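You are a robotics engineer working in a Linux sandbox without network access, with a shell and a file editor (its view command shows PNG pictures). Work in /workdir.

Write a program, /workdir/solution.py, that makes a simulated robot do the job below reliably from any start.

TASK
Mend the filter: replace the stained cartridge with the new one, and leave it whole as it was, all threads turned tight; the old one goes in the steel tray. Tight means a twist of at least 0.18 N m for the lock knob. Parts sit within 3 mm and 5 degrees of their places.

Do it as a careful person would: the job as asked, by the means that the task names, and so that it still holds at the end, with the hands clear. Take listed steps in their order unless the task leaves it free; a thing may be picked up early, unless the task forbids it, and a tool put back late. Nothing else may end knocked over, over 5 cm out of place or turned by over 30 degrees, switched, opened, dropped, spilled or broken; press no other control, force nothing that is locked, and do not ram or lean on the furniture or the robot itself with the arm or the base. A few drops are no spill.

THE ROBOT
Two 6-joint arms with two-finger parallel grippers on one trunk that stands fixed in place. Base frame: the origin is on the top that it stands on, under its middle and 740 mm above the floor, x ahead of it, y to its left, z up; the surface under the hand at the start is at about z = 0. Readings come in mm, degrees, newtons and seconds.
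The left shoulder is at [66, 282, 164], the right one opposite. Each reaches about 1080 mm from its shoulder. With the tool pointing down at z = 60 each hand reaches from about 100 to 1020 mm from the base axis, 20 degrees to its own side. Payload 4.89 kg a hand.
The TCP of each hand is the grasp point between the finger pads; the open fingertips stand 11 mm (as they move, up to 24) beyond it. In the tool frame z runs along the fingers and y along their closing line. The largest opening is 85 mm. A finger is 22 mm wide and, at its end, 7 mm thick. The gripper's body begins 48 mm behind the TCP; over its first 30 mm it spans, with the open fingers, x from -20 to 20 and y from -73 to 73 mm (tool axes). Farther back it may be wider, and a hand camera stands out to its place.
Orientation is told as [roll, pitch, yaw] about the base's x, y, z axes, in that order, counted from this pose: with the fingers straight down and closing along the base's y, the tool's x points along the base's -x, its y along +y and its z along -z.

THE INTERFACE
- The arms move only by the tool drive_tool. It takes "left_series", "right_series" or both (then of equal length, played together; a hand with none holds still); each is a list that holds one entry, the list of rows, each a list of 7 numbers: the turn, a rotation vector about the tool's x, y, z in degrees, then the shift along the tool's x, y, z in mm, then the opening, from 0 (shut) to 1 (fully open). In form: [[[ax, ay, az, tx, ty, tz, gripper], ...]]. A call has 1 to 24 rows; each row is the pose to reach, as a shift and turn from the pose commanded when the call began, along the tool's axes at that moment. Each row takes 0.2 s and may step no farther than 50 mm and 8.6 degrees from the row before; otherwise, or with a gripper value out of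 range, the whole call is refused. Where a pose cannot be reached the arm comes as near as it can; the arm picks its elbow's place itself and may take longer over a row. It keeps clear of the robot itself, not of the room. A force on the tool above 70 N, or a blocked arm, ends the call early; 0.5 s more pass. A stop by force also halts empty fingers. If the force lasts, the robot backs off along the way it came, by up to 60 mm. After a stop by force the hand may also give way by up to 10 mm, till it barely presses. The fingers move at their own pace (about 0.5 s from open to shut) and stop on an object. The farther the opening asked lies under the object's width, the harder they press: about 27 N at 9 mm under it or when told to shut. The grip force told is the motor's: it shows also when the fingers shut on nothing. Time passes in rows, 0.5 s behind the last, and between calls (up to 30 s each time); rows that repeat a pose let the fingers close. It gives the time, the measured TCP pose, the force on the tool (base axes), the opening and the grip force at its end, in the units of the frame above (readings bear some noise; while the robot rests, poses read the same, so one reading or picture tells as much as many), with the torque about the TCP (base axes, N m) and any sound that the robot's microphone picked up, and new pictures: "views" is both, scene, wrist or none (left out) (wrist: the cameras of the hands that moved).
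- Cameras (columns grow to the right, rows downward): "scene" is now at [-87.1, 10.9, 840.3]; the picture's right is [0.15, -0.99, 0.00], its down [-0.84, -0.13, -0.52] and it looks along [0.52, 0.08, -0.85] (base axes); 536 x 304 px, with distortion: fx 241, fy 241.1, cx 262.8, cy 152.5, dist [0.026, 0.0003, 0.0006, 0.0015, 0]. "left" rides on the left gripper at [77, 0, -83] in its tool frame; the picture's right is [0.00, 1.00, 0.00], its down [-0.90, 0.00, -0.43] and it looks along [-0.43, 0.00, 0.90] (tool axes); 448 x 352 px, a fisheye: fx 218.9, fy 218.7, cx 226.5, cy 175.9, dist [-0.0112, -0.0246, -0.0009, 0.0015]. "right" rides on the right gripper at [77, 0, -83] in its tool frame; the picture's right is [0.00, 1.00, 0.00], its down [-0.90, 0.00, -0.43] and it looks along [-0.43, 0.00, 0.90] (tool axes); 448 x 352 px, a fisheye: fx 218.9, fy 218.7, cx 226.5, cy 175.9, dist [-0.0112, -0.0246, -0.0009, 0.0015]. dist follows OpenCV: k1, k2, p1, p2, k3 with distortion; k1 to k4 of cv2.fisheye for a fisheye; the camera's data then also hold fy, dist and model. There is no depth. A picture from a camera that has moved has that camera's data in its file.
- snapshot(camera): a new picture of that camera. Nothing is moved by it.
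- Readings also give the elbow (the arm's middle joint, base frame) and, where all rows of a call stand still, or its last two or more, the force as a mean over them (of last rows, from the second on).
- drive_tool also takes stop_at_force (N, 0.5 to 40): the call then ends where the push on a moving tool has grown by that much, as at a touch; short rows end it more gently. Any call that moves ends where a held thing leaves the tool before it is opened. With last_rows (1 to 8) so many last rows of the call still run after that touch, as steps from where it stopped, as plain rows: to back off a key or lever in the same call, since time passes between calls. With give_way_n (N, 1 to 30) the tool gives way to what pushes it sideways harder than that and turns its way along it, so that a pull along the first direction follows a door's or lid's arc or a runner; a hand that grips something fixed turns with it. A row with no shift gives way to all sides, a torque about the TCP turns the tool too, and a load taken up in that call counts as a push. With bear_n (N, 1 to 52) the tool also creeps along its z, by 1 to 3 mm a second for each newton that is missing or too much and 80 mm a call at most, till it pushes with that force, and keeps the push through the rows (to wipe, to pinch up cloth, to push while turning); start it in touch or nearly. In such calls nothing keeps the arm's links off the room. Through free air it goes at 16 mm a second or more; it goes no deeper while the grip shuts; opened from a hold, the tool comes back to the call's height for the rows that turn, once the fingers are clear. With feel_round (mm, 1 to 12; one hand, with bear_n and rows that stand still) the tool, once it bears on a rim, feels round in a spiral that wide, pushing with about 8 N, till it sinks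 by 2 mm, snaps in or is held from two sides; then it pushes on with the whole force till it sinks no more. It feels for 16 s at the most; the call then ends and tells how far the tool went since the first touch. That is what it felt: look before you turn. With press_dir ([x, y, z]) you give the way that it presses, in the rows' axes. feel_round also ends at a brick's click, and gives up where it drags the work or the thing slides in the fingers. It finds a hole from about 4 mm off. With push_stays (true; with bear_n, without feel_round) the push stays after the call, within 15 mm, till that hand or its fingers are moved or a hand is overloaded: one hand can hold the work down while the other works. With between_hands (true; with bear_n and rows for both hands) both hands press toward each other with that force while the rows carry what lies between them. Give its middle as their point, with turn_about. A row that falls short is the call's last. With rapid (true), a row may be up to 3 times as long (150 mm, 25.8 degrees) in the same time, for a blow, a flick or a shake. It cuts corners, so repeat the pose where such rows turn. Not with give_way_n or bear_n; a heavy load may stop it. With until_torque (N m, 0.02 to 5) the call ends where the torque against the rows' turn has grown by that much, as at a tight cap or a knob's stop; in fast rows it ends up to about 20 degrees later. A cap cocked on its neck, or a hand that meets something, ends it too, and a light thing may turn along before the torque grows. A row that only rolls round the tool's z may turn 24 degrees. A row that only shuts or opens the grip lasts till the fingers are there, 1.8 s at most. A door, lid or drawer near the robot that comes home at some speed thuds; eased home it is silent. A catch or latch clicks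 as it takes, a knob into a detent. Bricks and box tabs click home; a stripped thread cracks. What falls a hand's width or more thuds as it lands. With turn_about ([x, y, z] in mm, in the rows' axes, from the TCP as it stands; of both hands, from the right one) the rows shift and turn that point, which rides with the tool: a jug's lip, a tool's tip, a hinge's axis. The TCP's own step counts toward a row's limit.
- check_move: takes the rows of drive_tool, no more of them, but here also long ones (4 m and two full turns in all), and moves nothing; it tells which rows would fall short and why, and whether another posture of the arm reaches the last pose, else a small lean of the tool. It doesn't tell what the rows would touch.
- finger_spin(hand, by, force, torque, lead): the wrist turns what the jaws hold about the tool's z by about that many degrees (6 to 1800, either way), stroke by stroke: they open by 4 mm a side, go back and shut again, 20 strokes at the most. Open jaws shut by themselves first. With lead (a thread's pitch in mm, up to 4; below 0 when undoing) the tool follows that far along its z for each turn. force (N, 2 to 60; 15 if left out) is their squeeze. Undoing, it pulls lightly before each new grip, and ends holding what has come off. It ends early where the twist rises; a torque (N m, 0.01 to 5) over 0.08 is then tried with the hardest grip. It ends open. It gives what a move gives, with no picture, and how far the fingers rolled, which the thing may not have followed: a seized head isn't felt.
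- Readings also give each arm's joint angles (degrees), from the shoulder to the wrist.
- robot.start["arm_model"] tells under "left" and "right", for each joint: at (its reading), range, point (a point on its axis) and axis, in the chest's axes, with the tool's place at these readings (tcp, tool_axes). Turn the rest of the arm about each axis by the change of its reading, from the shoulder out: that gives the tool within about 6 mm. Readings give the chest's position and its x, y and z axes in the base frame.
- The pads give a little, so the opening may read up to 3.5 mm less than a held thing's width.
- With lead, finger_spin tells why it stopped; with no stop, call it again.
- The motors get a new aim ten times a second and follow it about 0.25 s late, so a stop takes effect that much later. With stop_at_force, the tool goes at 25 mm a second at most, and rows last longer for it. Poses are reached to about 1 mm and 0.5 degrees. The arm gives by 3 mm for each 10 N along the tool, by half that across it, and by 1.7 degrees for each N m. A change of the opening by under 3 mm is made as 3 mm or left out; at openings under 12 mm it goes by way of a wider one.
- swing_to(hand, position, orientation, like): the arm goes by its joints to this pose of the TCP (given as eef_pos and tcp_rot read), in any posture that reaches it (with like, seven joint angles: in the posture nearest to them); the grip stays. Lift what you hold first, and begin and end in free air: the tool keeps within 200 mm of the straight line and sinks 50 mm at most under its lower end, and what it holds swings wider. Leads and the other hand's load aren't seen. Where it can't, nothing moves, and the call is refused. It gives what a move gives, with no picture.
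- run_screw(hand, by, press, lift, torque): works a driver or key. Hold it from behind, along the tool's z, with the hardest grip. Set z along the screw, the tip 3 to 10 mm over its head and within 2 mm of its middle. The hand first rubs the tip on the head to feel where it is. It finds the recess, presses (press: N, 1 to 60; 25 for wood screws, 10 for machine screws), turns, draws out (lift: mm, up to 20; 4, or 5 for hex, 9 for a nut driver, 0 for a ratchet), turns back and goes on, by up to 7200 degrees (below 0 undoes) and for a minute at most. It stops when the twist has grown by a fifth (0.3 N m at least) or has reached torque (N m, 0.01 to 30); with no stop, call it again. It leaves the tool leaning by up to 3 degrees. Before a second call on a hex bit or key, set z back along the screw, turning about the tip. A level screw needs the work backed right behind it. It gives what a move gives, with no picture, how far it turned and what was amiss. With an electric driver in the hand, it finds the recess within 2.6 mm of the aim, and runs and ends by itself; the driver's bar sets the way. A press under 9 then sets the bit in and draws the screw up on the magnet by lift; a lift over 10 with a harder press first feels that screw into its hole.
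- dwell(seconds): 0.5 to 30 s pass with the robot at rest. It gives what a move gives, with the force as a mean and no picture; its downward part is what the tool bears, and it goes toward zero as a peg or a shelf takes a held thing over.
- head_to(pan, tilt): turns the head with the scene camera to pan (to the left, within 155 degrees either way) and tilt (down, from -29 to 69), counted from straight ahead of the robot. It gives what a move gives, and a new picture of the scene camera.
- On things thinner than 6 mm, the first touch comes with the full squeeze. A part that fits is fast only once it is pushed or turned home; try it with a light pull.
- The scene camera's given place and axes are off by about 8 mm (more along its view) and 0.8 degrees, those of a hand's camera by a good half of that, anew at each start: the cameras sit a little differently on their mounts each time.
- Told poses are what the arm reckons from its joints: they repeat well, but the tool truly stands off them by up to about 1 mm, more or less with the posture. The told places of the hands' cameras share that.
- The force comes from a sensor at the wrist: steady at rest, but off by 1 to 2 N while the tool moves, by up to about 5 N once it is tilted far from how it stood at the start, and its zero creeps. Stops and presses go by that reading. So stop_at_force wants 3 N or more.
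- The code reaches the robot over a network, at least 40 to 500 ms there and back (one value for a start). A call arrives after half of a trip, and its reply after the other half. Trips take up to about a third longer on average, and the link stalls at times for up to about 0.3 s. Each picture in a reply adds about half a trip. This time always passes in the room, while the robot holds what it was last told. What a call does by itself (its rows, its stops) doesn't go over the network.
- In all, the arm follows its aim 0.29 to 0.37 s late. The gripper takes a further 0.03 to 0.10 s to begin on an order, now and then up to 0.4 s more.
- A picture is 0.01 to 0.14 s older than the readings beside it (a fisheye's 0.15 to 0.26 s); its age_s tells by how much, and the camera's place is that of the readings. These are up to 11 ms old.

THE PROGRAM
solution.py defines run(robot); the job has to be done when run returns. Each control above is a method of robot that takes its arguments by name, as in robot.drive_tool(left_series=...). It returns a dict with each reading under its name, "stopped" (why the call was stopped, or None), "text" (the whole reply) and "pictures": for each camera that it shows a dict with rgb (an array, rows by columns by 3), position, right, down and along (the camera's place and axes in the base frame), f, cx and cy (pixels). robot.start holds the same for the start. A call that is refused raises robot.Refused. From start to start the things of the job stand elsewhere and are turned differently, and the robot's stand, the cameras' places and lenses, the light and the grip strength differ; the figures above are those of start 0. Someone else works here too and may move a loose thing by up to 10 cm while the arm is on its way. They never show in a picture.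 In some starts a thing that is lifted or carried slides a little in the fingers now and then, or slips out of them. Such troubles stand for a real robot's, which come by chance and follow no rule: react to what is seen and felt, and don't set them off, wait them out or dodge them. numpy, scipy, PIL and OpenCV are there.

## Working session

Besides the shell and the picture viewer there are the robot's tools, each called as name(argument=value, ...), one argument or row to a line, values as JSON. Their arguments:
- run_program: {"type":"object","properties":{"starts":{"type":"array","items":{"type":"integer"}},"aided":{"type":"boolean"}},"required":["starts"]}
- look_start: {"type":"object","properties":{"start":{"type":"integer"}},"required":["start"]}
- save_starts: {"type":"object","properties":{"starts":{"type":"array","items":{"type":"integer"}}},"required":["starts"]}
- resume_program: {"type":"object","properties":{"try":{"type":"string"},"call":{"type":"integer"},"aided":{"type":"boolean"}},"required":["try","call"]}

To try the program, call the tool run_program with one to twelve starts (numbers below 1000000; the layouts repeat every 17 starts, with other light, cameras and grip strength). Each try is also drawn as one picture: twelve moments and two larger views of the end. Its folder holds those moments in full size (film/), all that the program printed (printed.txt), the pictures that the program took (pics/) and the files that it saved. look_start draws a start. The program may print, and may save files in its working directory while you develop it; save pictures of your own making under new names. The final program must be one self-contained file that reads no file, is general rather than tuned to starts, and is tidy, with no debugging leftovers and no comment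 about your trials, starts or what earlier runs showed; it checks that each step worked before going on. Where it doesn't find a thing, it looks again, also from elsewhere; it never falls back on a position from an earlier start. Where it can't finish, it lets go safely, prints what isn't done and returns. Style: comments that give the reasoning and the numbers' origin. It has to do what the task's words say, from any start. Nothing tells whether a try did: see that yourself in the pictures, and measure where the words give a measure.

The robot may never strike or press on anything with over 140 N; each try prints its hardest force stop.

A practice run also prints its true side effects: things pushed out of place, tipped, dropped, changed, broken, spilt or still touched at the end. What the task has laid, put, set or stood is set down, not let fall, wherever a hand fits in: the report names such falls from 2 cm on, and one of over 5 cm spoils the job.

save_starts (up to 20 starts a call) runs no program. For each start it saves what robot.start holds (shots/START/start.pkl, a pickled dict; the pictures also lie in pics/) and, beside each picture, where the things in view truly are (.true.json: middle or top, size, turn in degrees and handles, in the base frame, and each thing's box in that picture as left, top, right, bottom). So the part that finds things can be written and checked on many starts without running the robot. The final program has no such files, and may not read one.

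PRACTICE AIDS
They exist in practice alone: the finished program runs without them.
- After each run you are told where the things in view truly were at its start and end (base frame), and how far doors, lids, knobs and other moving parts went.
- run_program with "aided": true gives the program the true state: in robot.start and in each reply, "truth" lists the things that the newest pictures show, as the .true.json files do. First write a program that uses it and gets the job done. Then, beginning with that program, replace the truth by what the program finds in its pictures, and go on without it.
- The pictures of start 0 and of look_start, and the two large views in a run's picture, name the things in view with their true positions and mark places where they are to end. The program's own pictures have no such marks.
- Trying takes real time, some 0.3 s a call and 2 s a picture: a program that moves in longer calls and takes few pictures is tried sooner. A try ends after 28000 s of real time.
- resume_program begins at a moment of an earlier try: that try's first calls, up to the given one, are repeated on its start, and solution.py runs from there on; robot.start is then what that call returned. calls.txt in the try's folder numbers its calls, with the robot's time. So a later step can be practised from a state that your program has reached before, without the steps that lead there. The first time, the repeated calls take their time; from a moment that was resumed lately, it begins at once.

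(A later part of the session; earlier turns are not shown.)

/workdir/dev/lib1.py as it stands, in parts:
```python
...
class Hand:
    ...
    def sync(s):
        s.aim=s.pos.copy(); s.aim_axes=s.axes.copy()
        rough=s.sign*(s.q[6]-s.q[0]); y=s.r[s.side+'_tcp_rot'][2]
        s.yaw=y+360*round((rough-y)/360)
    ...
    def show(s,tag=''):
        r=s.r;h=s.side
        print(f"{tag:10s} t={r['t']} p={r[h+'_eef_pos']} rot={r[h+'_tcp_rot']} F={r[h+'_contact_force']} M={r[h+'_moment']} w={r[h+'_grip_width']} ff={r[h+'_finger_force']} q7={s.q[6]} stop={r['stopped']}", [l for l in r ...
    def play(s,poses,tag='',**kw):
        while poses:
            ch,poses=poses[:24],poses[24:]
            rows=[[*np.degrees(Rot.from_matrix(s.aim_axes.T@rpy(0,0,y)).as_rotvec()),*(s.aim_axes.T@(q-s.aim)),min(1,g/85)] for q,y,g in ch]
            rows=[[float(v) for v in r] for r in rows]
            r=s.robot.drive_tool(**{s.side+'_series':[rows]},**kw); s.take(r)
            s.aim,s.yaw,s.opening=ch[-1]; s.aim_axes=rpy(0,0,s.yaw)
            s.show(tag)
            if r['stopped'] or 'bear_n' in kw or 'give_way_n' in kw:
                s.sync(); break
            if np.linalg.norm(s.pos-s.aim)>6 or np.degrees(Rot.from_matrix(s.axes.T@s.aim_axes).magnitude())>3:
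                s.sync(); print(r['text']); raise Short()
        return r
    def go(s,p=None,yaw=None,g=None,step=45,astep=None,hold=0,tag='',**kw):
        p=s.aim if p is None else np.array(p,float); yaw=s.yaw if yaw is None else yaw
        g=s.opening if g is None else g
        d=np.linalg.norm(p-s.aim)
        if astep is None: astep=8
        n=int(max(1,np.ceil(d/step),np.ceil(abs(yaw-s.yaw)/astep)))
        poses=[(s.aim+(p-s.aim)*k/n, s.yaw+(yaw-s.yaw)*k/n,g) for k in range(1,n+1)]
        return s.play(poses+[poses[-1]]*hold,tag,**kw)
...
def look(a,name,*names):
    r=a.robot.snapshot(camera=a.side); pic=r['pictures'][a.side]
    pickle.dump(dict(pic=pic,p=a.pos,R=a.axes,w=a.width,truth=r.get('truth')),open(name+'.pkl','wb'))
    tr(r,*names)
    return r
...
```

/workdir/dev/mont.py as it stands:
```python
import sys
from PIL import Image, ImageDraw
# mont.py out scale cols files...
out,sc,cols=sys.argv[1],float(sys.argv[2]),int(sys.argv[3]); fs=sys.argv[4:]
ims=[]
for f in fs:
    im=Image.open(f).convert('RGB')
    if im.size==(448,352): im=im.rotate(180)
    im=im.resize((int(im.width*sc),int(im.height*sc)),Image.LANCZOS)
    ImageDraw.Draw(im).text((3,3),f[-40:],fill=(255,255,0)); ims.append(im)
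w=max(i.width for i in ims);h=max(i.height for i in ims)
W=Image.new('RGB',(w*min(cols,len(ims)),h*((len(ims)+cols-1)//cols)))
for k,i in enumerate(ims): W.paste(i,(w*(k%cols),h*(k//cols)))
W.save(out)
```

```bash
cd /workdir; cut -c1-260 runs/006_start0/printed.txt
```

```text
           t=2.2 p=[399.2, -419.5, 400.0] rot=[0.3, 0.0, 0.1] F=[-0.1, -0.8, -0.3] M=[0.11, -0.01, -0.01] w=85.1 ff=0.0 q7=-23.5 stop=None 
-32.94324701058214
           t=4.5 p=[355.0, 69.7, 230.1] rot=[0.1, -0.1, 0.0] F=[-0.1, 0.3, 0.3] M=[-0.04, 0.0, 0.0] w=50.3 ff=0.1 q7=33.0 stop=None 
           t=5.7 p=[355.1, 69.6, 175.9] rot=[0.0, 0.0, 0.0] F=[-0.2, 0.0, 0.7] M=[-0.01, -0.02, 0.02] w=50.3 ff=0.0 q7=32.9 stop=None 
roll       t=8.2 p=[355.1, 69.4, 175.8] rot=[-0.2, -0.1, 167.0] F=[0.0, 0.3, 0.3] M=[-0.04, 0.0, 0.02] w=50.3 ff=0.1 q7=-160.0 stop=None 
grip       t=10.1 p=[355.2, 69.8, 176.0] rot=[-0.2, 0.0, 167.0] F=[-1.0, 0.0, 2.0] M=[0.23, -0.08, -0.01] w=33.3 ff=26.3 q7=-160.1 stop=None 
roll       t=13.2 p=[355.2, 69.9, 176.1] rot=[-0.1, -0.1, -163.2] F=[0.2, 0.2, 0.5] M=[0.1, -0.03, -0.02] w=32.9 ff=26.9 q7=-130.3 stop=None 
   TRUE lock knob [355.0, 70.0, 159.0] -60.0 0 [150.0, 168.0] {}
roll       t=16.1 p=[355.2, 69.9, 176.2] rot=[-0.2, -0.1, -133.2] F=[-0.3, -0.1, 0.9] M=[0.04, -0.01, -0.02] w=32.9 ff=26.1 q7=-100.4 stop=None 
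   TRUE lock knob [355.0, 70.0, 159.0] -30.0 0 [150.0, 168.0] {}
roll       t=19.4 p=[355.1, 69.8, 177.1] rot=[-0.1, 0.0, 126.9] F=[-0.1, 0.4, 0.6] M=[0.12, -0.09, -0.03] w=32.9 ff=26.0 q7=159.8 stop=None 
pull       t=20.4 p=[355.1, 69.8, 177.1] rot=[-0.2, -0.1, 126.9] F=[0.0, 0.5, -3.8] M=[-0.03, -0.05, 0.03] w=32.9 ff=26.9 q7=159.8 stop=None 
   TRUE lock knob [355.0, 70.0, 160.0] -129.0 0 [151.0, 169.0] {}
back       t=21.5 p=[355.1, 69.8, 177.1] rot=[-0.2, -0.1, 126.9] F=[-1.5, -0.6, 0.1] M=[0.16, -0.17, -0.04] w=32.9 ff=26.3 q7=159.8 stop=None 
open       t=22.6 p=[355.1, 69.8, 177.1] rot=[-0.2, -0.1, 126.9] F=[-0.6, -0.7, 0.0] M=[0.1, -0.09, 0.0] w=45.9 ff=0.1 q7=159.8 stop=None 
roll       t=26.2 p=[355.0, 69.5, 176.8] rot=[0.0, -0.2, 166.9] F=[-0.3, -0.2, 0.2] M=[0.03, -0.04, 0.0] w=45.9 ff=0.1 q7=-160.2 stop=None 
grip       t=27.4 p=[355.1, 69.9, 176.9] rot=[-0.1, -0.2, 166.9] F=[-0.3, 0.4, 0.8] M=[0.02, -0.08, -0.01] w=33.3 ff=27.2 q7=-160.3 stop=None 
roll       t=30.9 p=[355.0, 69.9, 177.8] rot=[-0.2, 0.1, 127.0] F=[-0.4, -0.5, 0.8] M=[0.08, -0.07, -0.04] w=33.3 ff=26.4 q7=160.0 stop=None 
pull       t=31.9 p=[355.0, 69.9, 177.9] rot=[-0.2, 0.1, 127.1] F=[0.1, -1.2, -5.8] M=[0.08, -0.14, -0.01] w=33.3 ff=27.2 q7=160.0 stop=None 
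   TRUE lock knob [355.0, 70.0, 161.0] -168.0 0 [152.0, 170.0] {}
back       t=33.0 p=[355.0, 69.9, 177.8] rot=[-0.2, 0.1, 127.1] F=[-0.4, -0.1, 0.2] M=[0.08, 0.01, 0.0] w=33.3 ff=26.7 q7=160.0 stop=None 
open       t=34.1 p=[355.0, 69.9, 177.8] rot=[-0.2, 0.1, 127.0] F=[-0.3, -0.8, 0.4] M=[0.12, -0.05, -0.01] w=46.2 ff=0.0 q7=160.0 stop=None 
roll       t=37.8 p=[354.9, 69.7, 177.5] rot=[-0.2, -0.2, 166.8] F=[-0.4, -0.4, -0.3] M=[0.05, -0.05, 0.0] w=46.2 ff=0.0 q7=-160.2 stop=None 
grip       t=39.6 p=[354.9, 69.9, 177.7] rot=[-0.1, -0.1, 166.8] F=[-0.3, 0.5, 0.6] M=[0.06, -0.05, 0.02] w=33.7 ff=26.1 q7=-160.3 stop=None 
roll       t=43.1 p=[354.7, 70.0, 178.6] rot=[-0.2, 0.1, 127.1] F=[-0.6, -0.6, 0.5] M=[0.09, -0.05, -0.02] w=33.7 ff=26.6 q7=160.1 stop=None 
pull       t=44.1 p=[354.7, 70.0, 178.7] rot=[-0.2, 0.1, 127.1] F=[0.9, -1.3, -8.2] M=[0.06, -0.08, 0.0] w=33.7 ff=26.5 q7=160.1 stop=None 
   TRUE lock knob [355.0, 70.0, 162.0] 152.0 0 [153.0, 171.0] {}
back       t=45.2 p=[354.7, 70.0, 178.6] rot=[-0.2, 0.1, 127.1] F=[-1.6, -0.1, -0.5] M=[0.11, -0.12, 0.0] w=33.7 ff=26.7 q7=160.1 stop=None 
open       t=46.4 p=[354.7, 70.0, 178.6] rot=[-0.2, 0.1, 127.1] F=[-1.0, -0.4, 0.0] M=[0.06, -0.15, 0.0] w=45.5 ff=0.1 q7=160.1 stop=None 
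roll       t=49.9 p=[354.7, 69.7, 178.4] rot=[-0.2, -0.2, 167.2] F=[-0.4, -0.6, 0.5] M=[0.08, -0.04, -0.01] w=45.5 ff=0.0 q7=-159.9 stop=None 
grip       t=51.1 p=[354.7, 69.9, 178.5] rot=[0.0, -0.1, 167.2] F=[0.4, -0.6, 0.7] M=[0.14, 0.03, 0.01] w=34.0 ff=27.0 q7=-160.0 stop=None 
roll       t=54.6 p=[355.2, 69.9, 179.8] rot=[-0.1, -0.1, 127.2] F=[-1.0, -0.5, 0.5] M=[0.09, -0.1, -0.03] w=34.0 ff=26.9 q7=160.1 stop=None 
pull       t=55.6 p=[355.2, 69.9, 179.8] rot=[-0.1, -0.1, 127.2] F=[0.3, -1.5, -8.2] M=[0.09, -0.14, 0.0] w=34.0 ff=26.4 q7=160.2 stop=None 
   TRUE lock knob [355.0, 70.0, 163.0] 112.0 0 [154.0, 172.0] {}
back       t=56.7 p=[355.2, 69.9, 179.8] rot=[-0.1, -0.1, 127.2] F=[-1.1, -0.3, -0.9] M=[0.15, -0.03, 0.0] w=34.0 ff=26.9 q7=160.1 stop=None 
open       t=57.8 p=[355.3, 69.8, 180.0] rot=[-0.1, -0.1, 127.2] F=[-0.4, -0.8, 0.1] M=[0.12, -0.06, 0.0] w=45.9 ff=0.1 q7=160.1 stop=None 
roll       t=61.4 p=[355.2, 69.6, 179.7] rot=[-0.1, -0.1, 167.1] F=[-0.3, -0.2, 0.1] M=[0.03, -0.05, 0.01] w=45.9 ff=0.1 q7=-160.0 stop=None 
grip       t=63.2 p=[355.3, 69.8, 179.9] rot=[-0.1, -0.1, 167.1] F=[-0.4, -0.5, 0.3] M=[0.08, -0.05, 0.0] w=34.0 ff=26.5 q7=-160.0 stop=None 
roll       t=66.8 p=[354.9, 69.9, 180.9] rot=[-0.1, -0.1, 127.1] F=[-0.6, -0.1, 0.2] M=[0.03, -0.05, -0.03] w=34.0 ff=26.7 q7=160.0 stop=None 
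pull       t=67.7 p=[354.9, 69.9, 181.0] rot=[-0.1, -0.1, 127.1] F=[0.8, -1.3, -8.9] M=[0.05, -0.07, 0.0] w=34.0 ff=26.1 q7=160.0 stop=None 
   TRUE lock knob [355.0, 70.0, 164.0] 72.0 0 [155.0, 173.0] {}
back       t=68.8 p=[354.9, 69.9, 180.9] rot=[-0.1, -0.1, 127.1] F=[-1.1, 0.4, -0.9] M=[0.04, -0.03, 0.01] w=34.0 ff=26.4 q7=160.0 stop=None 
open       t=70.0 p=[354.9, 69.9, 181.0] rot=[-0.1, -0.1, 127.1] F=[0.0, -0.6, 0.4] M=[0.09, 0.0, 0.01] w=45.9 ff=0.2 q7=160.0 stop=None 
roll       t=73.5 p=[354.8, 69.6, 180.8] rot=[-0.1, -0.1, 167.0] F=[-0.8, -0.5, 0.5] M=[0.06, -0.12, 0.01] w=45.9 ff=0.1 q7=-160.1 stop=None 
grip       t=75.3 p=[355.0, 69.9, 180.9] rot=[-0.1, 0.0, 167.0] F=[-0.7, 0.0, 0.8] M=[0.01, -0.11, 0.01] w=33.7 ff=26.5 q7=-160.1 stop=None 
roll       t=78.9 p=[354.9, 69.8, 182.0] rot=[-0.1, 0.0, 127.1] F=[-0.3, -0.7, 0.6] M=[0.11, -0.03, -0.02] w=33.7 ff=26.6 q7=160.0 stop=None 
pull       t=79.8 p=[354.9, 69.8, 182.0] rot=[-0.1, 0.0, 127.1] F=[1.5, -1.4, -6.7] M=[0.09, 0.03, 0.0] w=33.7 ff=26.6 q7=160.1 stop=None 
   TRUE lock knob [355.0, 70.0, 165.0] 32.0 0 [156.0, 174.0] {}
back       t=80.9 p=[354.9, 69.8, 182.0] rot=[-0.1, 0.0, 127.1] F=[-1.0, -0.1, 0.6] M=[0.12, -0.01, 0.01] w=33.7 ff=26.3 q7=160.1 stop=None 
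open       t=82.1 p=[354.9, 69.8, 182.0] rot=[-0.1, 0.0, 127.1] F=[-0.4, -0.7, 0.3] M=[0.11, -0.05, 0.01] w=45.5 ff=0.1 q7=160.1 stop=None 
roll       t=85.7 p=[354.9, 69.5, 181.8] rot=[-0.1, -0.1, 166.9] F=[-0.6, -0.3, 0.1] M=[0.04, -0.09, 0.0] w=45.5 ff=0.1 q7=-160.1 stop=None 
grip       t=87.5 p=[355.1, 69.8, 182.6] rot=[-0.1, -0.1, 167.0] F=[-0.5, -0.9, -0.3] M=[0.14, -0.07, 0.0] w=33.7 ff=26.4 q7=-160.1 stop=None 
roll       t=91.0 p=[355.2, 70.0, 183.3] rot=[-0.1, -0.1, 127.0] F=[-0.1, -1.1, 0.0] M=[0.13, -0.02, 0.0] w=33.7 ff=26.7 q7=159.9 stop=None 
pull       t=92.0 p=[354.9, 69.8, 185.6] rot=[-0.1, -0.1, 127.0] F=[-0.1, -0.6, -0.1] M=[0.08, -0.01, -0.01] w=33.7 ff=26.3 q7=159.9 stop=None 
   TRUE lock knob [355.0, 70.0, 168.0] -9.0 0 [159.0, 177.0] {}
           t=93.1 p=[354.9, 69.8, 214.8] rot=[-0.1, -0.1, 127.0] F=[-0.3, -1.4, -0.1] M=[0.2, -0.05, 0.0] w=33.7 ff=26.3 q7=159.9 stop=None 
roll       t=95.2 p=[354.7, 69.7, 214.4] rot=[-0.2, -0.2, 0.1] F=[-0.9, -0.9, -0.4] M=[0.12, -0.12, 0.0] w=33.7 ff=26.0 q7=33.0 stop=None 
   TRUE lock knob [355.0, 70.0, 197.0] -135.0 0 [188.0, 206.0] {}
           t=96.9 p=[249.9, -60.2, 214.4] rot=[-0.2, -0.2, 0.1] F=[-0.3, -0.2, 0.0] M=[0.01, -0.03, 0.02] w=33.7 ff=26.6 q7=53.5 stop=None 
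           t=98.5 p=[249.8, -59.9, 39.7] rot=[-0.2, -0.2, 0.1] F=[-0.7, -0.5, 0.7] M=[0.07, -0.1, 0.02] w=33.7 ff=26.6 q7=53.5 stop=None 
   TRUE lock knob [250.0, -60.0, 23.0] -135.0 0 [14.0, 32.0] {}
touch      t=100.2 p=[249.6, -60.1, 26.1] rot=[-0.2, -0.2, 0.1] F=[-0.6, -0.2, 1.9] M=[0.02, -0.1, 0.01] w=33.7 ff=26.2 q7=53.5 stop=stopped in row 1 (left hand): the force on the tool changed by as much as was asked; the commanded pose now lies on the row's l
   TRUE lock knob [250.0, -60.0, 9.0] -136.0 0 [0.0, 18.0] {}
           t=101.3 p=[249.6, -60.1, 26.0] rot=[0.3, -0.1, 0.1] F=[-0.8, -0.6, 0.7] M=[0.1, -0.11, 0.01] w=55.5 ff=0.1 q7=53.6 stop=None 
           t=102.3 p=[250.8, -60.1, 69.7] rot=[0.2, -0.1, 0.1] F=[-0.6, -0.4, 0.3] M=[0.06, -0.08, 0.0] w=55.5 ff=0.1 q7=53.6 stop=None 
   TRUE lock knob [250.0, -60.0, 9.0] -136.0 0 [0.0, 18.0] {}
           t=104.0 p=[250.6, -60.8, 229.9] rot=[0.2, -0.1, 0.1] F=[-0.8, -0.7, -0.2] M=[0.1, -0.11, -0.01] w=55.5 ff=0.1 q7=53.6 stop=None 
           t=105.6 p=[356.7, 69.0, 230.4] rot=[0.0, 0.5, 0.1] F=[-0.5, -0.4, 0.0] M=[0.06, -0.08, 0.0] w=65.5 ff=0.1 q7=32.9 stop=None 
           t=106.5 p=[355.8, 69.2, 190.6] rot=[0.2, 0.4, 0.1] F=[-1.2, -0.5, 0.5] M=[0.06, -0.18, 0.01] w=65.5 ff=0.0 q7=33.0 stop=None 
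   TRUE filter housing [355.0, 70.0, 87.0] -90.0 0 [24.0, 150.0] {}
           t=108.7 p=[356.1, 69.3, 158.2] rot=[0.2, 0.4, 0.1] F=[-0.8, -0.9, 0.6] M=[0.14, -0.13, 0.01] w=65.5 ff=0.1 q7=33.0 stop=None 
   TRUE filter housing [355.0, 70.0, 87.0] -90.0 0 [24.0, 150.0] {}
grip       t=110.9 p=[356.0, 69.2, 158.4] rot=[0.1, 0.4, 0.1] F=[-0.6, -0.1, 1.1] M=[0.01, -0.11, 0.01] w=42.2 ff=26.5 q7=33.0 stop=None 
   TRUE filter housing [355.0, 69.0, 87.0] -90.0 0 [24.0, 150.0] {}
pull       t=112.2 p=[355.7, 69.2, 170.1] rot=[0.1, 0.4, 0.1] F=[-0.2, -0.4, -1.2] M=[0.06, -0.05, -0.01] w=42.2 ff=27.2 q7=33.0 stop=None 
   TRUE filter housing [355.0, 70.0, 99.0] -90.0 0 [36.0, 162.0] {}
   TRUE stained cartridge [355.0, 70.0, 70.0] -90.0 0 [32.0, 107.0] {}
```

```bash
cd /workdir; tail -4 runs/006_start0/calls.txt; python3 - <<'EOF'
s=open('dev/lib1.py').read()
s=s.replace("""            if r['stopped'] or 'bear_n' in kw or 'give_way_n' in kw:
                s.sync(); break""","""            if r['stopped'] and "row's line" in r['stopped']:
                s.aim=s.pos.copy(); break
            if r['stopped'] or 'bear_n' in kw or 'give_way_n' in kw:
                s.sync(); break""")
s=s.replace("stop={r['stopped']}\"","{(r['stopped'] or '')[-150:-90] if 'row' in (r['stopped'] or '') and 'line' in r['stopped'] else (r['stopped'] or '')}\"")
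open('dev/lib1.py','w').write(s)
EOF
cat dev/lib1.py > solution.py; cat >> solution.py <<'EOF'
def run(robot):
    a=Hand(robot,'left'); X,Y=355,70
    a.go([X,Y,170],0)
    a.go([X,Y,315],stop_at_force=10); look(a,'b0','filter housing','sealing collar')
    a.go([240,170,315]); a.go([240,170,150]); a.go([240,170,120],stop_at_force=5,tag='touch'); look(a,'b1','filter housing')
    a.go(g=65); a.go([240,170,230]);look(a,'b2','filter housing')
    a.go([X-70,Y,230]); a.go([X-70,Y,130]); look(a,'b3','sealing collar'); a.go([X-70,Y,210])
    a.go([X,Y,210],g=60); look(a,'b4','sealing collar')
    a.go([X,Y,170],g=60); look(a,'b5','sealing collar')
    a.go([X,Y,136],stop_at_force=5); look(a,'b6','sealing collar')
    a.go(g=0,tag='grip'); 
    a.go([X,Y,146],stop_at_force=15,tag='pull'); look(a,'b7','sealing collar','stained cartridge')
EOF
```

```text
72 110.9 s drive_tool
73 111.0 s snapshot
74 112.2 s drive_tool
75 112.3 s snapshot
```

resume_program(
  try="006_start0",
  call=74,
  aided=true,
)

```text
start 0: the program ran to its end; ended at 139 s after 23 calls; force stops 0; side effects: filter collar is still touched; picture: runs/007_start0/film.png
truly, at the start (base frame, mm): new cartridge middle [388.0, -69.0, 38.0], turned 160.0 degrees; filter housing middle [355.0, 70.0, 87.0], turned -90.0 degrees; lock knob middle [355.0, 70.0, 159.0], turned -90.0 degrees; stained cartridge middle [355.0, 70.0, 70.0], turned -90.0 degrees; filter scrap top [415.0, 242.0, 4.0], turned -86.0 degrees; leaflet middle [600.0, 51.0, 133.0], turned -89.0 degrees; steel tray middle [415.0, 242.0, 14.0], turned -86.0 degrees; enamel dish middle [415.0, -305.0, 25.0], turned -90.0 degrees
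truly, at the end (base frame, mm): new cartridge middle [388.0, -69.0, 38.0], turned 160.0 degrees; filter housing middle [240.0, 171.0, 63.0], turned -94.0 degrees; sealing collar middle [355.0, 70.0, 126.0], turned -90.0 degrees; lock knob middle [250.0, -60.0, 9.0], turned -136.0 degrees; stained cartridge middle [355.0, 70.0, 70.0], turned -90.0 degrees; filter scrap top [415.0, 242.0, 4.0], turned -86.0 degrees; steel tray middle [415.0, 242.0, 14.0], turned -86.0 degrees; leaflet middle [600.0, 51.0, 133.0], turned -89.0 degrees; leaflet middle [614.0, -520.0, 133.0], turned -90.0 degrees; cucumber piece middle [306.0, -305.0, 21.0], turned -90.0 degrees; press frame middle [395.0, -520.0, 62.0], turned -90.0 degrees; enamel dish middle [415.0, -305.0, 25.0], turned -90.0 degrees; bamboo board middle [275.0, -305.0, 5.0], turned -90.0 degrees; cucumber piece middle [244.0, -305.0, 21.0], turned -90.0 degrees; yoke bar middle [260.0, -520.0, 8.0], turned -90.0 degrees
, -0.01] w=42.2 ff=26.3 q7=33.2  
   TRUE filter housing [354.0, 70.0, 241.0] -94.0 1 [178.0, 305.0] {}
   TRUE sealing collar [355.0, 70.0, 116.0] -90.0 0 [107.0, 125.0] {}
           t=121.5 p=[240.1, 169.9, 314.0] rot=[0.2, -0.1, 0.2] F=[-0.4, -0.4, -0.9] M=[0.05, -0.05, 0.0] w=42.2 ff=26.9 q7=28.8  
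           t=123.1 p=[240.7, 170.4, 150.0] rot=[0.2, -0.1, 0.1] F=[-0.4, -0.3, -0.4] M=[0.03, -0.05, 0.01] w=42.2 ff=26.7 q7=28.7  
touch      t=124.7 p=[241.7, 170.3, 136.7] rot=[0.1, -0.2, 0.2] F=[-0.1, -0.3, 0.8] M=[0.03, -0.11, 0.03] w=42.2 ff=26.3 q7=28.6  row 1 (left hand): the force on the tool changed by as much 
   TRUE filter housing [241.0, 171.0, 63.0] -94.0 0 [0.0, 126.0] {}
           t=126.0 p=[241.6, 170.3, 136.7] rot=[0.1, -0.2, 0.2] F=[-0.8, -0.6, 0.6] M=[0.09, -0.12, 0.01] w=65.1 ff=0.0 q7=28.6  
           t=127.3 p=[238.7, 169.8, 230.7] rot=[0.1, -0.3, 0.2] F=[-0.8, -0.5, -0.3] M=[0.07, -0.12, -0.01] w=65.1 ff=0.0 q7=29.0  
   TRUE filter housing [240.0, 171.0, 63.0] -94.0 0 [0.0, 126.0] {}
           t=129.0 p=[283.5, 69.0, 229.9] rot=[0.2, -0.2, 0.1] F=[-0.6, -0.2, 0.4] M=[0.04, -0.09, 0.01] w=65.1 ff=0.1 q7=39.0  
           t=130.3 p=[284.1, 69.6, 130.4] rot=[0.2, -0.2, 0.2] F=[-0.5, -0.7, 0.5] M=[0.1, -0.08, 0.01] w=65.1 ff=0.1 q7=38.9  
   TRUE sealing collar [355.0, 70.0, 116.0] -90.0 0 [107.0, 125.0] {}
           t=131.7 p=[283.9, 69.7, 210.0] rot=[0.1, -0.3, 0.2] F=[-0.8, -0.8, -0.1] M=[0.12, -0.12, -0.01] w=65.1 ff=0.1 q7=38.9  
           t=132.8 p=[353.8, 69.1, 210.0] rot=[0.1, -0.1, -0.3] F=[-1.4, -0.7, -0.1] M=[0.1, -0.21, -0.01] w=60.3 ff=0.1 q7=32.8  
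   TRUE sealing collar [355.0, 70.0, 116.0] -90.0 0 [107.0, 125.0] {}
           t=133.9 p=[353.8, 69.0, 170.4] rot=[0.1, -0.2, -0.3] F=[-0.7, -0.6, 0.7] M=[0.08, -0.1, -0.01] w=60.3 ff=0.1 q7=32.8  
   TRUE sealing collar [355.0, 70.0, 116.0] -90.0 0 [107.0, 125.0] {}
           t=136.2 p=[353.9, 69.9, 136.5] rot=[0.1, -0.2, -0.3] F=[-1.3, -0.5, 0.7] M=[0.06, -0.18, 0.02] w=60.3 ff=0.0 q7=32.7  
   TRUE sealing collar [355.0, 70.0, 116.0] -90.0 0 [107.0, 125.0] {}
grip       t=137.7 p=[354.1, 69.6, 136.8] rot=[0.2, -0.3, -0.3] F=[-0.5, 1.3, 1.5] M=[0.14, -0.1, 0.01] w=30.0 ff=27.2 q7=32.8  
pull       t=138.8 p=[354.2, 69.5, 146.6] rot=[0.1, -0.2, -0.3] F=[-1.2, -0.4, -0.2] M=[0.06, -0.16, 0.0] w=30.0 ff=26.8 q7=32.7  ['heard: pop']
   TRUE sealing collar [355.0, 70.0, 126.0] -90.0 0 [117.0, 135.0] {}
   TRUE stained cartridge [355.0, 70.0, 70.0] -90.0 0 [32.0, 107.0] {}
```

```bash
cd /workdir; head -3 runs/007_start0/printed.txt | cut -c1-250;  F=($(ls runs/007_start0/pics/*left.png)); python3 dev/mont.py /tmp/a.png 1.4 3 ${F[@]: -8:1} ${F[@]: -6:5}; tail -3 runs/007_start0/calls.txt
```

```text
           t=113.2 p=[355.3, 69.5, 170.2] rot=[0.2, -0.1, 0.1] F=[-0.2, 0.0, -1.3] M=[-0.01, -0.03, 0.01] w=42.2 ff=26.7 q7=33.2  
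           t=119.8 p=[354.5, 69.9, 315.1] rot=[0.2, -0.1, 0.1] F=[-0.5, -0.3, -1.4] M=[0.04, -0.07, -0.01] w=42.2 ff=26.3 q7=33.2  
   TRUE filter housing [354.0, 70.0, 241.0] -94.0 1 [178.0, 305.0] {}
95 137.7 s drive_tool
96 138.8 s drive_tool
97 138.9 s snapshot
```

View /tmp/a.png

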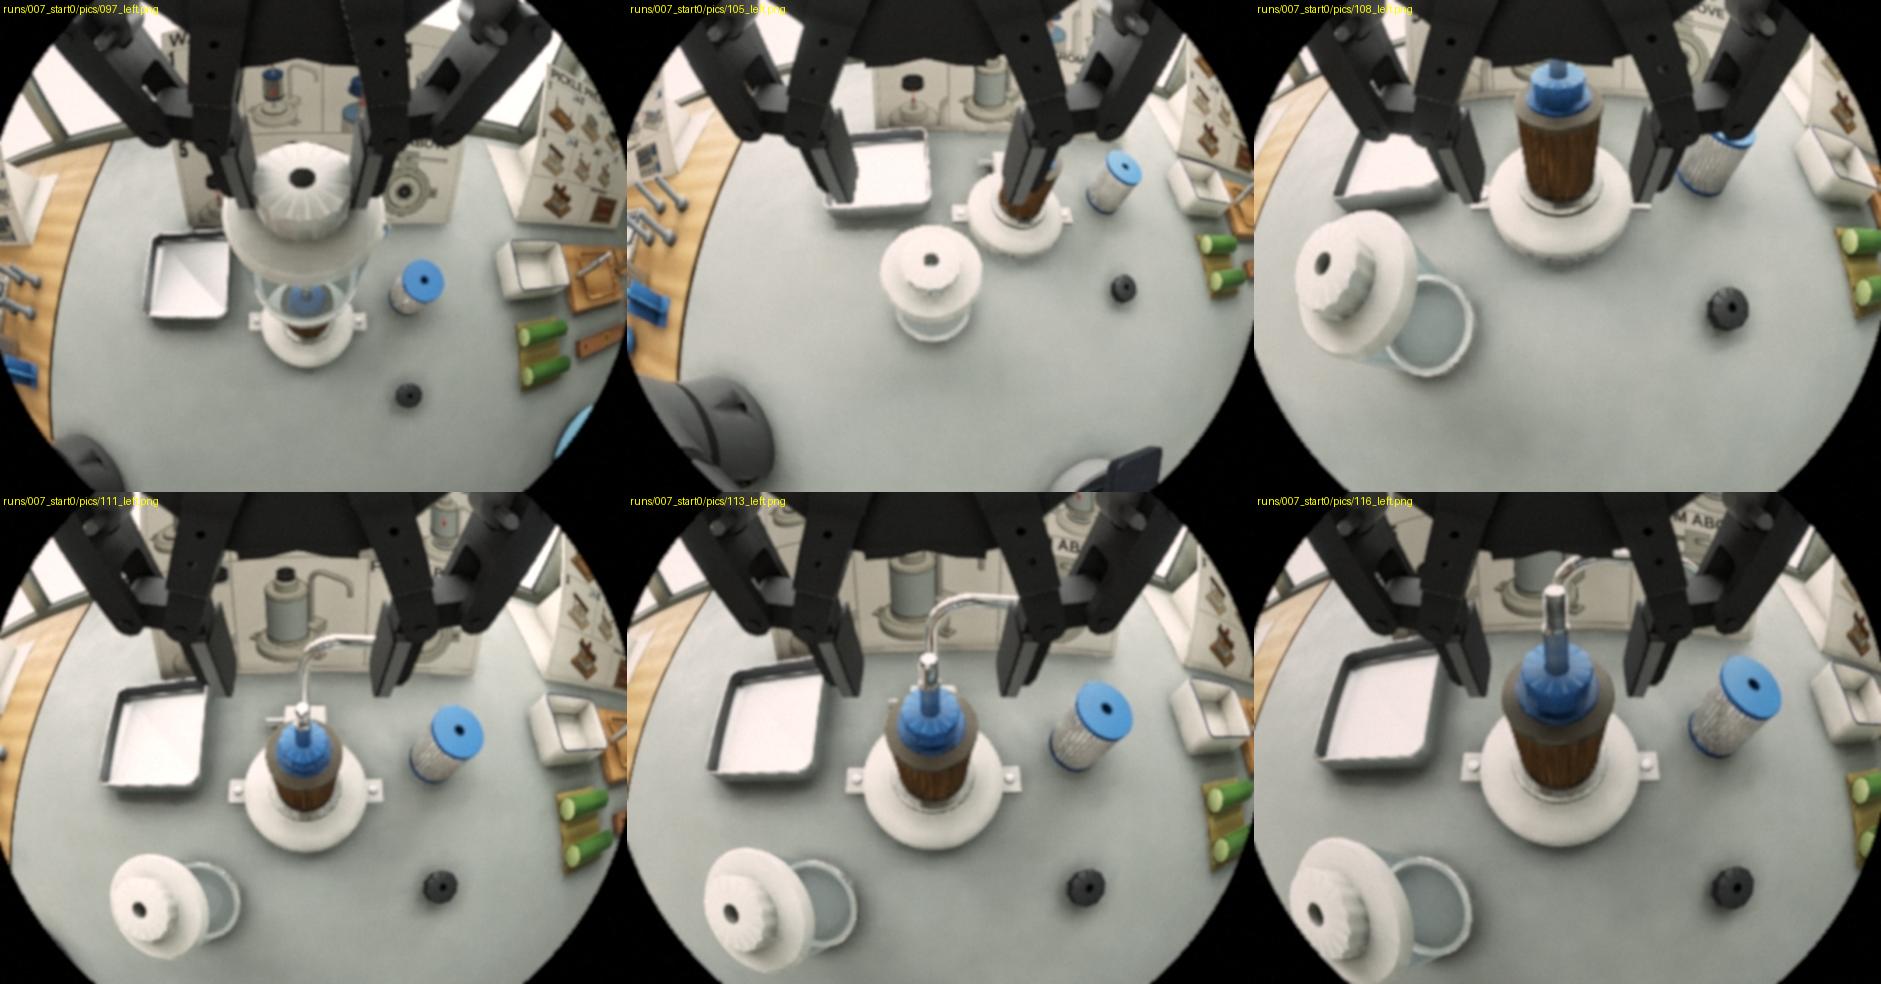

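```bash
cd /workdir; cat > dev/lib1.py <<'EOF'
import numpy as np, cv2, pickle, json
from scipy.spatial.transform import Rotation as Rot
DOWN=np.diag([-1.,1.,-1.])
def rpy(r=0,p=0,y=0): return Rot.from_euler('xyz',[r,p,y],degrees=True).as_matrix()@DOWN
class Short(Exception): pass
class Hand:
    def __init__(s,robot,side):
        s.robot=robot; s.side=side; s.sign=1 if side=='left' else -1
        s.take(robot.start); s.opening=s.width if s.squeeze<5 else 0; s.sync(); s.lean=round(s.r[side+'_tcp_rot'][1]/5)*5
    def take(s,r):
        h=s.side; s.r=r
        s.pos=np.array(r[h+'_eef_pos'],float); s.axes=rpy(*r[h+'_tcp_rot']); s.width=r[h+'_grip_width']; s.force=np.array(r[h+'_contact_force']); s.moment=np.array(r[h+'_moment'])
        s.squeeze=r[h+'_finger_force']; s.q=r[h+'_joint angles']
    def sync(s):
        s.aim=s.pos.copy(); s.aim_axes=s.axes.copy()
        rough=s.sign*(s.q[6]-s.q[0]); y=s.r[s.side+'_tcp_rot'][2]
        s.yaw=y+360*round((rough-y)/360)
    def mid_yaw(s,p):
        dx,dy=p[0]-60,p[1]-420*s.sign
        return np.degrees(np.arctan2(dy,dx)+s.sign*np.arcsin(min(1,133.3/np.hypot(dx,dy))))
    def show(s,tag=''):
        r=s.r;h=s.side
        st=r['stopped'] or ''
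        if "row's line" in st: st='TOUCH'
        print(f"{tag:6s} t={r['t']} p={r[h+'_eef_pos']} rot={r[h+'_tcp_rot']} F={r[h+'_contact_force']} Mz={r[h+'_moment'][2]} w={r[h+'_grip_width']} ff={r[h+'_finger_force']} {st}", [l for l in r['text'].split('\n') if not l.startswith(('left','right','chest','head','t:','stop'))] or '')
    def play(s,poses,tag='',**kw):
        while poses:
            ch,poses=poses[:24],poses[24:]
            rows=[[*np.degrees(Rot.from_matrix(s.aim_axes.T@rpy(0,l,y)).as_rotvec()),*(s.aim_axes.T@(q-s.aim)),min(1,g/85)] for q,y,l,g in ch]
            rows=[[float(v) for v in r] for r in rows]
            a0=s.aim.copy()
            r=s.robot.drive_tool(**{s.side+'_series':[rows]},**kw); s.take(r)
            s.aim,s.yaw,s.lean,s.opening=ch[-1]; s.aim_axes=rpy(0,s.lean,s.yaw)
            if tag or r['stopped']: s.show(tag)
            if r['stopped'] and "row's line" in r['stopped']:
                d=(s.aim-a0)/np.linalg.norm(s.aim-a0); s.aim=a0+d*((s.pos-a0)@d); break
            if 'bear_n' in kw and not r['stopped']:
                s.aim=s.pos.copy(); break
            if r['stopped'] or 'give_way_n' in kw:
                s.sync(); break
            if np.linalg.norm(s.pos-s.aim)>8 or np.degrees(Rot.from_matrix(s.axes.T@s.aim_axes).magnitude())>3:
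                s.sync(); print(r['text']); raise Short()
            if np.linalg.norm(s.force)<3: s.aim=s.aim+0.7*(s.pos-s.aim)
        return r
    def go(s,p=None,yaw=None,g=None,lean=None,step=45,astep=8,hold=0,tag='',**kw):
        p=s.aim if p is None else np.array(p,float); yaw=s.yaw if yaw is None else yaw; lean=s.lean if lean is None else lean
        g=s.opening if g is None else g
        d=np.linalg.norm(p-s.aim)
        n=int(max(1,np.ceil(d/step),np.ceil(np.hypot(yaw-s.yaw,lean-s.lean)/astep)))
        poses=[(s.aim+(p-s.aim)*k/n, s.yaw+(yaw-s.yaw)*k/n,s.lean+(lean-s.lean)*k/n,g) for k in range(1,n+1)]
        return s.play(poses+[poses[-1]]*hold,tag,**kw)
    def roll(s,by,lead=0,astep=23,g=None,tag='',hold=0,**kw):
        g=s.opening if g is None else g
        n=int(np.ceil(abs(by)/astep))
        rows=[[0.,0.,float(-by*k/n),0.,0.,float(-lead*by*k/n/360),float(min(1,g/85))] for k in range(1,n+1)]
        r=s.robot.drive_tool(**{s.side+'_series':[rows+rows[-1:]*hold]},**kw); s.take(r)
        s.aim=s.aim+s.aim_axes[:,2]*rows[-1][5]; s.aim_axes=s.aim_axes@Rot.from_euler('z',-by,degrees=True).as_matrix(); s.yaw+=by; s.opening=g
        if r['stopped'] or 'bear_n' in kw or 'give_way_n' in kw: s.sync()
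        if tag or r['stopped']: s.show(tag)
        return r
def truth(r,name):
    for t in (r.get('truth') or []):
        if t['name']==name: return t
def tr(r,*names):
    for n in names:
        t=truth(r,n)
        if t: print('   TRUE',n,t.get('centre'),t['yaw'],t.get('tilt'),t.get('foot_top_z'))
def look(a,name,*names):
    r=a.robot.snapshot(camera=a.side); pic=r['pictures'][a.side]
    pickle.dump(dict(pic=pic,p=a.pos,R=a.axes,w=a.width,truth=r.get('truth')),open(name+'.pkl','wb'))
    tr(r,*names)
    return r
def spin(a,**kw):
    r=a.robot.finger_spin(hand=a.side,**kw); a.take(r); a.sync(); a.show('spin'); a.opening=a.width if a.squeeze<5 else 0
    return r
EOF
cat dev/lib1.py > solution.py; cat >> solution.py <<'EOF'
def run(robot):
    a=Hand(robot,'left'); X,Y=355,70
    a.go([X,Y,210],0,stop_at_force=10,tag='up'); look(a,'c0','sealing collar')
    a.go([220,10,210]); a.go([220,10,45]); a.go([220,10,20],stop_at_force=5,tag='touch'); look(a,'c1','sealing collar')
    a.go(g=55); a.go([220,10,70]);look(a,'c2','sealing collar')
    a.go([220,10,210]); a.go([X,Y,210],g=75); a.go([X,Y,135]); look(a,'c3','stained cartridge')
    a.go([X,Y,90],stop_at_force=5,tag='palm'); look(a,'c4','stained cartridge')
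    a.go(a.aim+[0,0,2])
    a.go(g=0,tag='grip'); look(a,'c5','stained cartridge')
    z=a.aim[2]
    a.go([X,Y,z+30],stop_at_force=15,tag='pull'); look(a,'c6','stained cartridge')
    a.go([X,Y,z+150],stop_at_force=15,tag='pull'); look(a,'c7','stained cartridge')
    a.go([415,242,z+150]); a.go([415,242,z-15]); a.go([415,242,z-40],stop_at_force=5,tag='touch')
    a.go(g=75); a.go([415,242,150]); look(a,'c8','stained cartridge')
    a.go([415,242,220]); a.go([X,Y,220]); look(a,'c9'); a.go([X,Y,180]); look(a,'c10')
    a.go([X,Y,220]); a.go([X-50,Y,200],lean=-20); a.go([X-60,Y,140],lean=-30); look(a,'c11')
    a.go([X-60,Y,220],lean=0)
EOF
```

```text
(no output)
```

resume_program(
  try="007_start0",
  call=96,
  aided=true,
)

```text
start 0: the program ran to its end; ended at 184 s after 38 calls; force stops 0; side effects: none; picture: runs/008_start0/film.png
truly, at the start (base frame, mm): new cartridge middle [388.0, -69.0, 38.0], turned 160.0 degrees; filter housing middle [355.0, 70.0, 87.0], turned -90.0 degrees; lock knob middle [355.0, 70.0, 159.0], turned -90.0 degrees; stained cartridge middle [355.0, 70.0, 70.0], turned -90.0 degrees; filter scrap top [415.0, 242.0, 4.0], turned -86.0 degrees; leaflet middle [600.0, 51.0, 133.0], turned -89.0 degrees; steel tray middle [415.0, 242.0, 14.0], turned -86.0 degrees; enamel dish middle [415.0, -305.0, 25.0], turned -90.0 degrees
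truly, at the end (base frame, mm): new cartridge middle [388.0, -69.0, 38.0], turned 160.0 degrees; filter housing middle [241.0, 170.0, 63.0], turned -90.0 degrees; sealing collar middle [221.0, 9.0, 9.0], turned -79.0 degrees; lock knob middle [250.0, -60.0, 9.0], turned -136.0 degrees; stained cartridge middle [415.0, 242.0, 42.0], turned -90.0 degrees; filter scrap top [415.0, 242.0, 4.0], turned -86.0 degrees; steel tray middle [415.0, 242.0, 14.0], turned -86.0 degrees; leaflet middle [600.0, 51.0, 133.0], turned -89.0 degrees; leaflet middle [614.0, -520.0, 133.0], turned -90.0 degrees; press frame middle [395.0, -520.0, 62.0], turned -90.0 degrees; enamel dish middle [415.0, -305.0, 25.0], turned -90.0 degrees; cucumber piece middle [306.0, -305.0, 21.0], turned -90.0 degrees; cucumber piece middle [244.0, -305.0, 21.0], turned -90.0 degrees; yoke bar middle [260.0, -520.0, 8.0], turned -90.0 degrees; bamboo board middle [275.0, -305.0, 5.0], turned -90.0 degrees
up     t=142.2 p=[354.7, 69.8, 209.9] rot=[0.0, 0.0, 0.1] F=[-0.7, -0.6, 0.1] Mz=0.0 w=29.2 ff=26.9  
   TRUE sealing collar [355.0, 70.0, 191.0] -79.0 0 [182.0, 200.0]
touch  t=147.2 p=[220.8, 9.2, 27.7] rot=[0.0, 0.0, 0.1] F=[-0.3, -1.0, 1.3] Mz=0.01 w=29.2 ff=27.0 TOUCH 
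   TRUE sealing collar [221.0, 10.0, 9.0] -79.0 0 [0.0, 18.0]
   TRUE sealing collar [221.0, 9.0, 9.0] -79.0 0 [0.0, 18.0]
   TRUE stained cartridge [355.0, 70.0, 70.0] -90.0 0 [32.0, 107.0]
palm   t=155.9 p=[355.1, 69.8, 116.9] rot=[0.0, 0.0, 0.1] F=[-1.3, -0.6, 1.6] Mz=0.01 w=75.5 ff=0.0 TOUCH 
   TRUE stained cartridge [355.0, 70.0, 70.0] -90.0 0 [32.0, 107.0]
grip   t=158.8 p=[355.4, 69.8, 119.3] rot=[-0.1, 0.0, 0.1] F=[-1.0, 0.5, 0.4] Mz=0.01 w=54.0 ff=26.7  
   TRUE stained cartridge [355.0, 70.0, 70.0] -90.0 0 [32.0, 107.0]
pull   t=160.9 p=[354.7, 69.7, 148.5] rot=[-0.1, 0.0, 0.1] F=[-1.0, -0.7, -1.0] Mz=0.0 w=54.0 ff=26.4  
   TRUE stained cartridge [355.0, 70.0, 99.0] -90.0 0 [61.0, 137.0]
pull   t=166.6 p=[354.4, 70.1, 269.1] rot=[-0.1, 0.0, 0.1] F=[-0.7, -0.7, -0.9] Mz=-0.01 w=54.0 ff=26.4  
   TRUE stained cartridge [354.0, 70.0, 219.0] -90.0 0 [182.0, 257.0]
touch  t=171.7 p=[415.7, 241.4, 91.0] rot=[-0.1, -0.1, 0.1] F=[0.2, -0.8, 1.4] Mz=0.01 w=54.0 ff=26.7 TOUCH 
   TRUE stained cartridge [415.0, 242.0, 42.0] -90.0 0 [4.0, 79.0]
```

```bash
cd /workdir; head -5 runs/008_start0/printed.txt | cut -c1-250;  F=($(ls runs/008_start0/pics/*left.png)); python3 dev/mont.py /tmp/a.png 1.4 3 ${F[@]: -12:1} ${F[@]: -10:1} ${F[@]: -7:1} ${F[@]: -5:1} ${F[@]: -2:2}; tail -3 runs/008_start0/calls.txt
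```

```text
up     t=142.2 p=[354.7, 69.8, 209.9] rot=[0.0, 0.0, 0.1] F=[-0.7, -0.6, 0.1] Mz=0.0 w=29.2 ff=26.9  
   TRUE sealing collar [355.0, 70.0, 191.0] -79.0 0 [182.0, 200.0]
touch  t=147.2 p=[220.8, 9.2, 27.7] rot=[0.0, 0.0, 0.1] F=[-0.3, -1.0, 1.3] Mz=0.01 w=29.2 ff=27.0 TOUCH 
   TRUE sealing collar [221.0, 10.0, 9.0] -79.0 0 [0.0, 18.0]
   TRUE sealing collar [221.0, 9.0, 9.0] -79.0 0 [0.0, 18.0]
132 181.8 s drive_tool
133 181.9 s snapshot
134 183.5 s drive_tool
```

View /tmp/a.png

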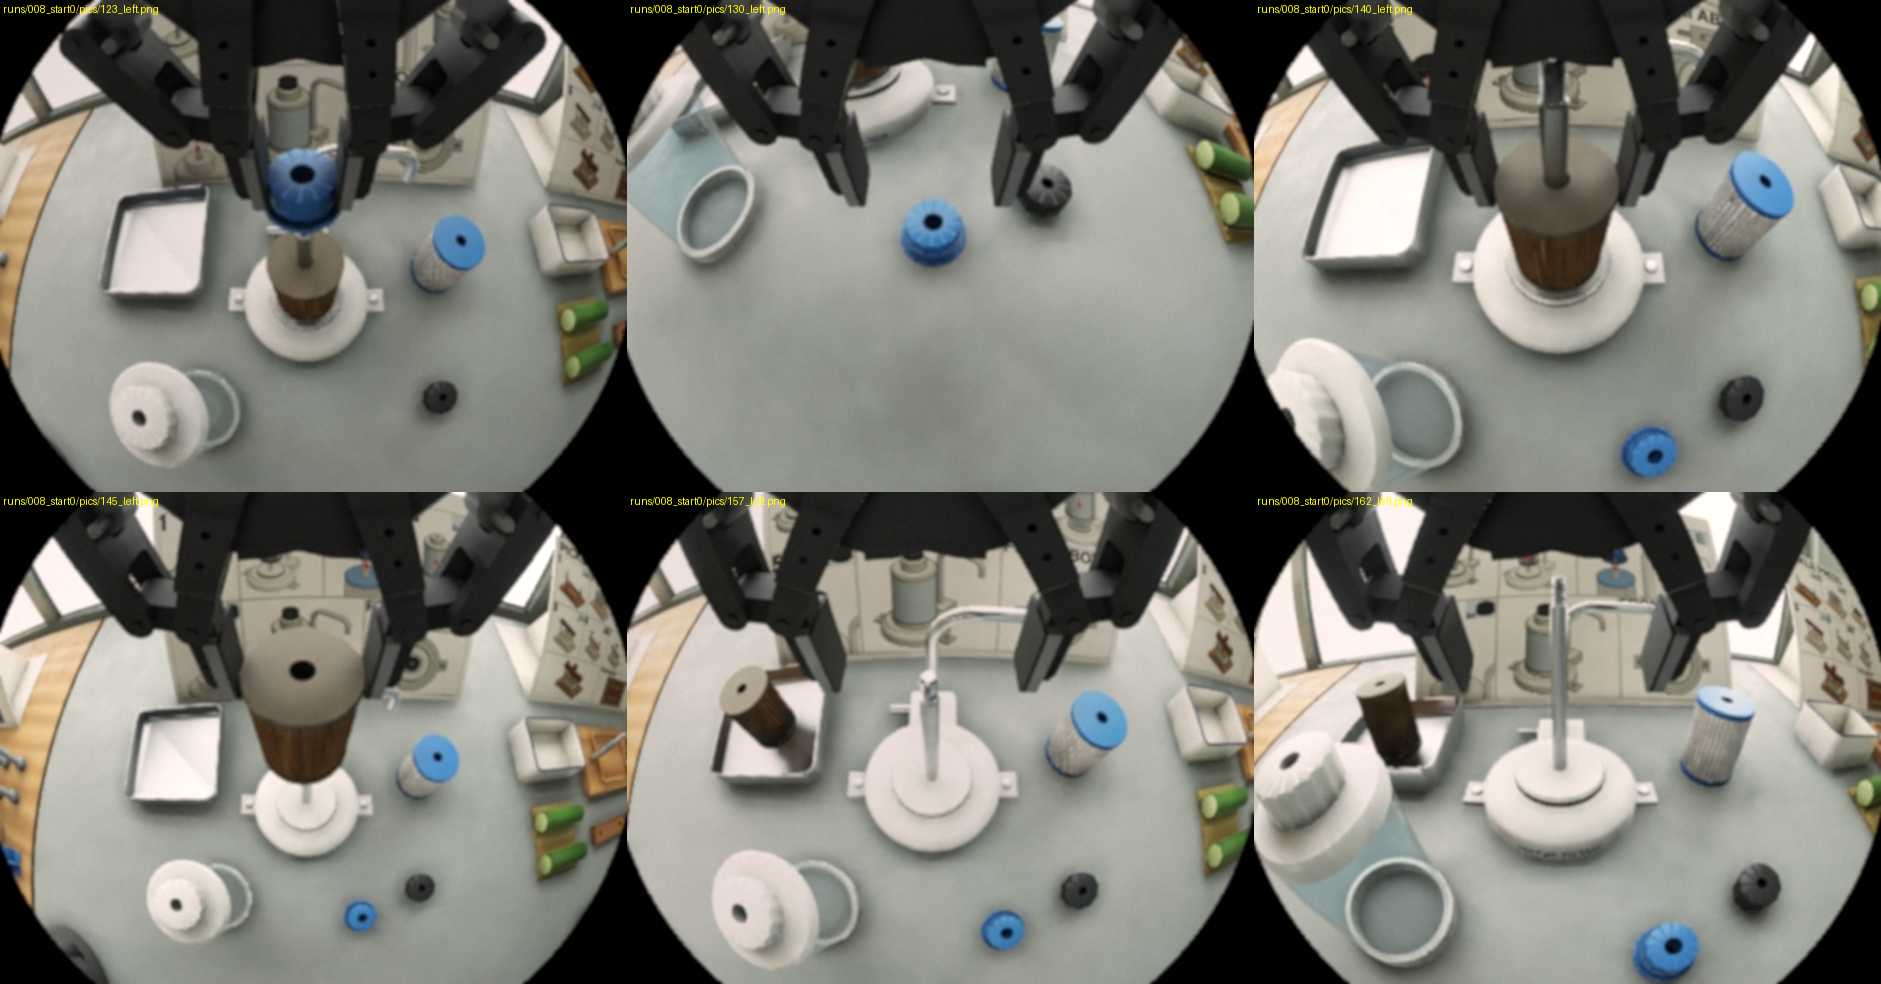

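```bash
cd /workdir; cat dev/lib1.py > solution.py; cat >> solution.py <<'EOF'
def run(robot):
    a=Hand(robot,'left'); X,Y=355,70
    N='new cartridge';C='sealing collar';H='filter housing';K='lock knob'
    a.go([388,-69,220],0,g=75); a.go([388,-69,120]); look(a,'d0',N); a.go([388,-69,86]); a.go(g=0,tag='grip'); look(a,'d1',N)
    a.go([388,-69,265]); a.go([X,Y,262],tag='over'); a.go([X,Y,262],tag='over'); look(a,'d2',N)
    a.go([X,Y,215],stop_at_force=4,tag='in'); look(a,'d3',N)
    a.go([X,Y,110],stop_at_force=6,tag='in'); look(a,'d4',N)
    a.go(g=75); a.go([X,Y,210]); look(a,'d5',N)
    a.go([221,9,210],g=55); a.go([221,9,70]); a.go([221,9,29]); a.go(g=0,tag='grip'); 
    a.go([221,9,205]); a.go([X,Y,205]); a.go([X,Y,205],tag='over'); look(a,'d6',C)
    a.go([X,Y,120],stop_at_force=4,tag='in'); look(a,'d7',C)
    for f in (6,8,8,8):
        a.go([X,Y,a.aim[2]-8],stop_at_force=f,step=2,tag='push'); look(a,'d8',C,N)
    a.go(g=55,tag='open'); a.go([X,Y,230]); look(a,'d9',C)
    a.go([241,170,230],g=65); a.go([241,170,133]); a.go(g=0,tag='grip')
    a.go([241,170,315]); a.go([X,Y,315]); a.go([X,Y,315],tag='over'); look(a,'e0',H)
    a.go([X,Y,150],stop_at_force=6,tag='in'); look(a,'e1',H)
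    a.go(g=65); a.go([X,Y,220]); look(a,'e2',H)
    a.go([250,-60,220],g=55); a.go([250,-60,70]); a.go([250,-60,26]); a.go(g=0,tag='grip')
    a.go([250,-60,205]); a.go([X,Y,205]); a.roll(a.mid_yaw([X,Y])+160-a.yaw); a.go([X,Y,205],tag='over'); look(a,'e3',K)
    a.go([X,Y,170],stop_at_force=4,tag='in'); look(a,'e4',K)
EOF
```

```text
(no output)
```

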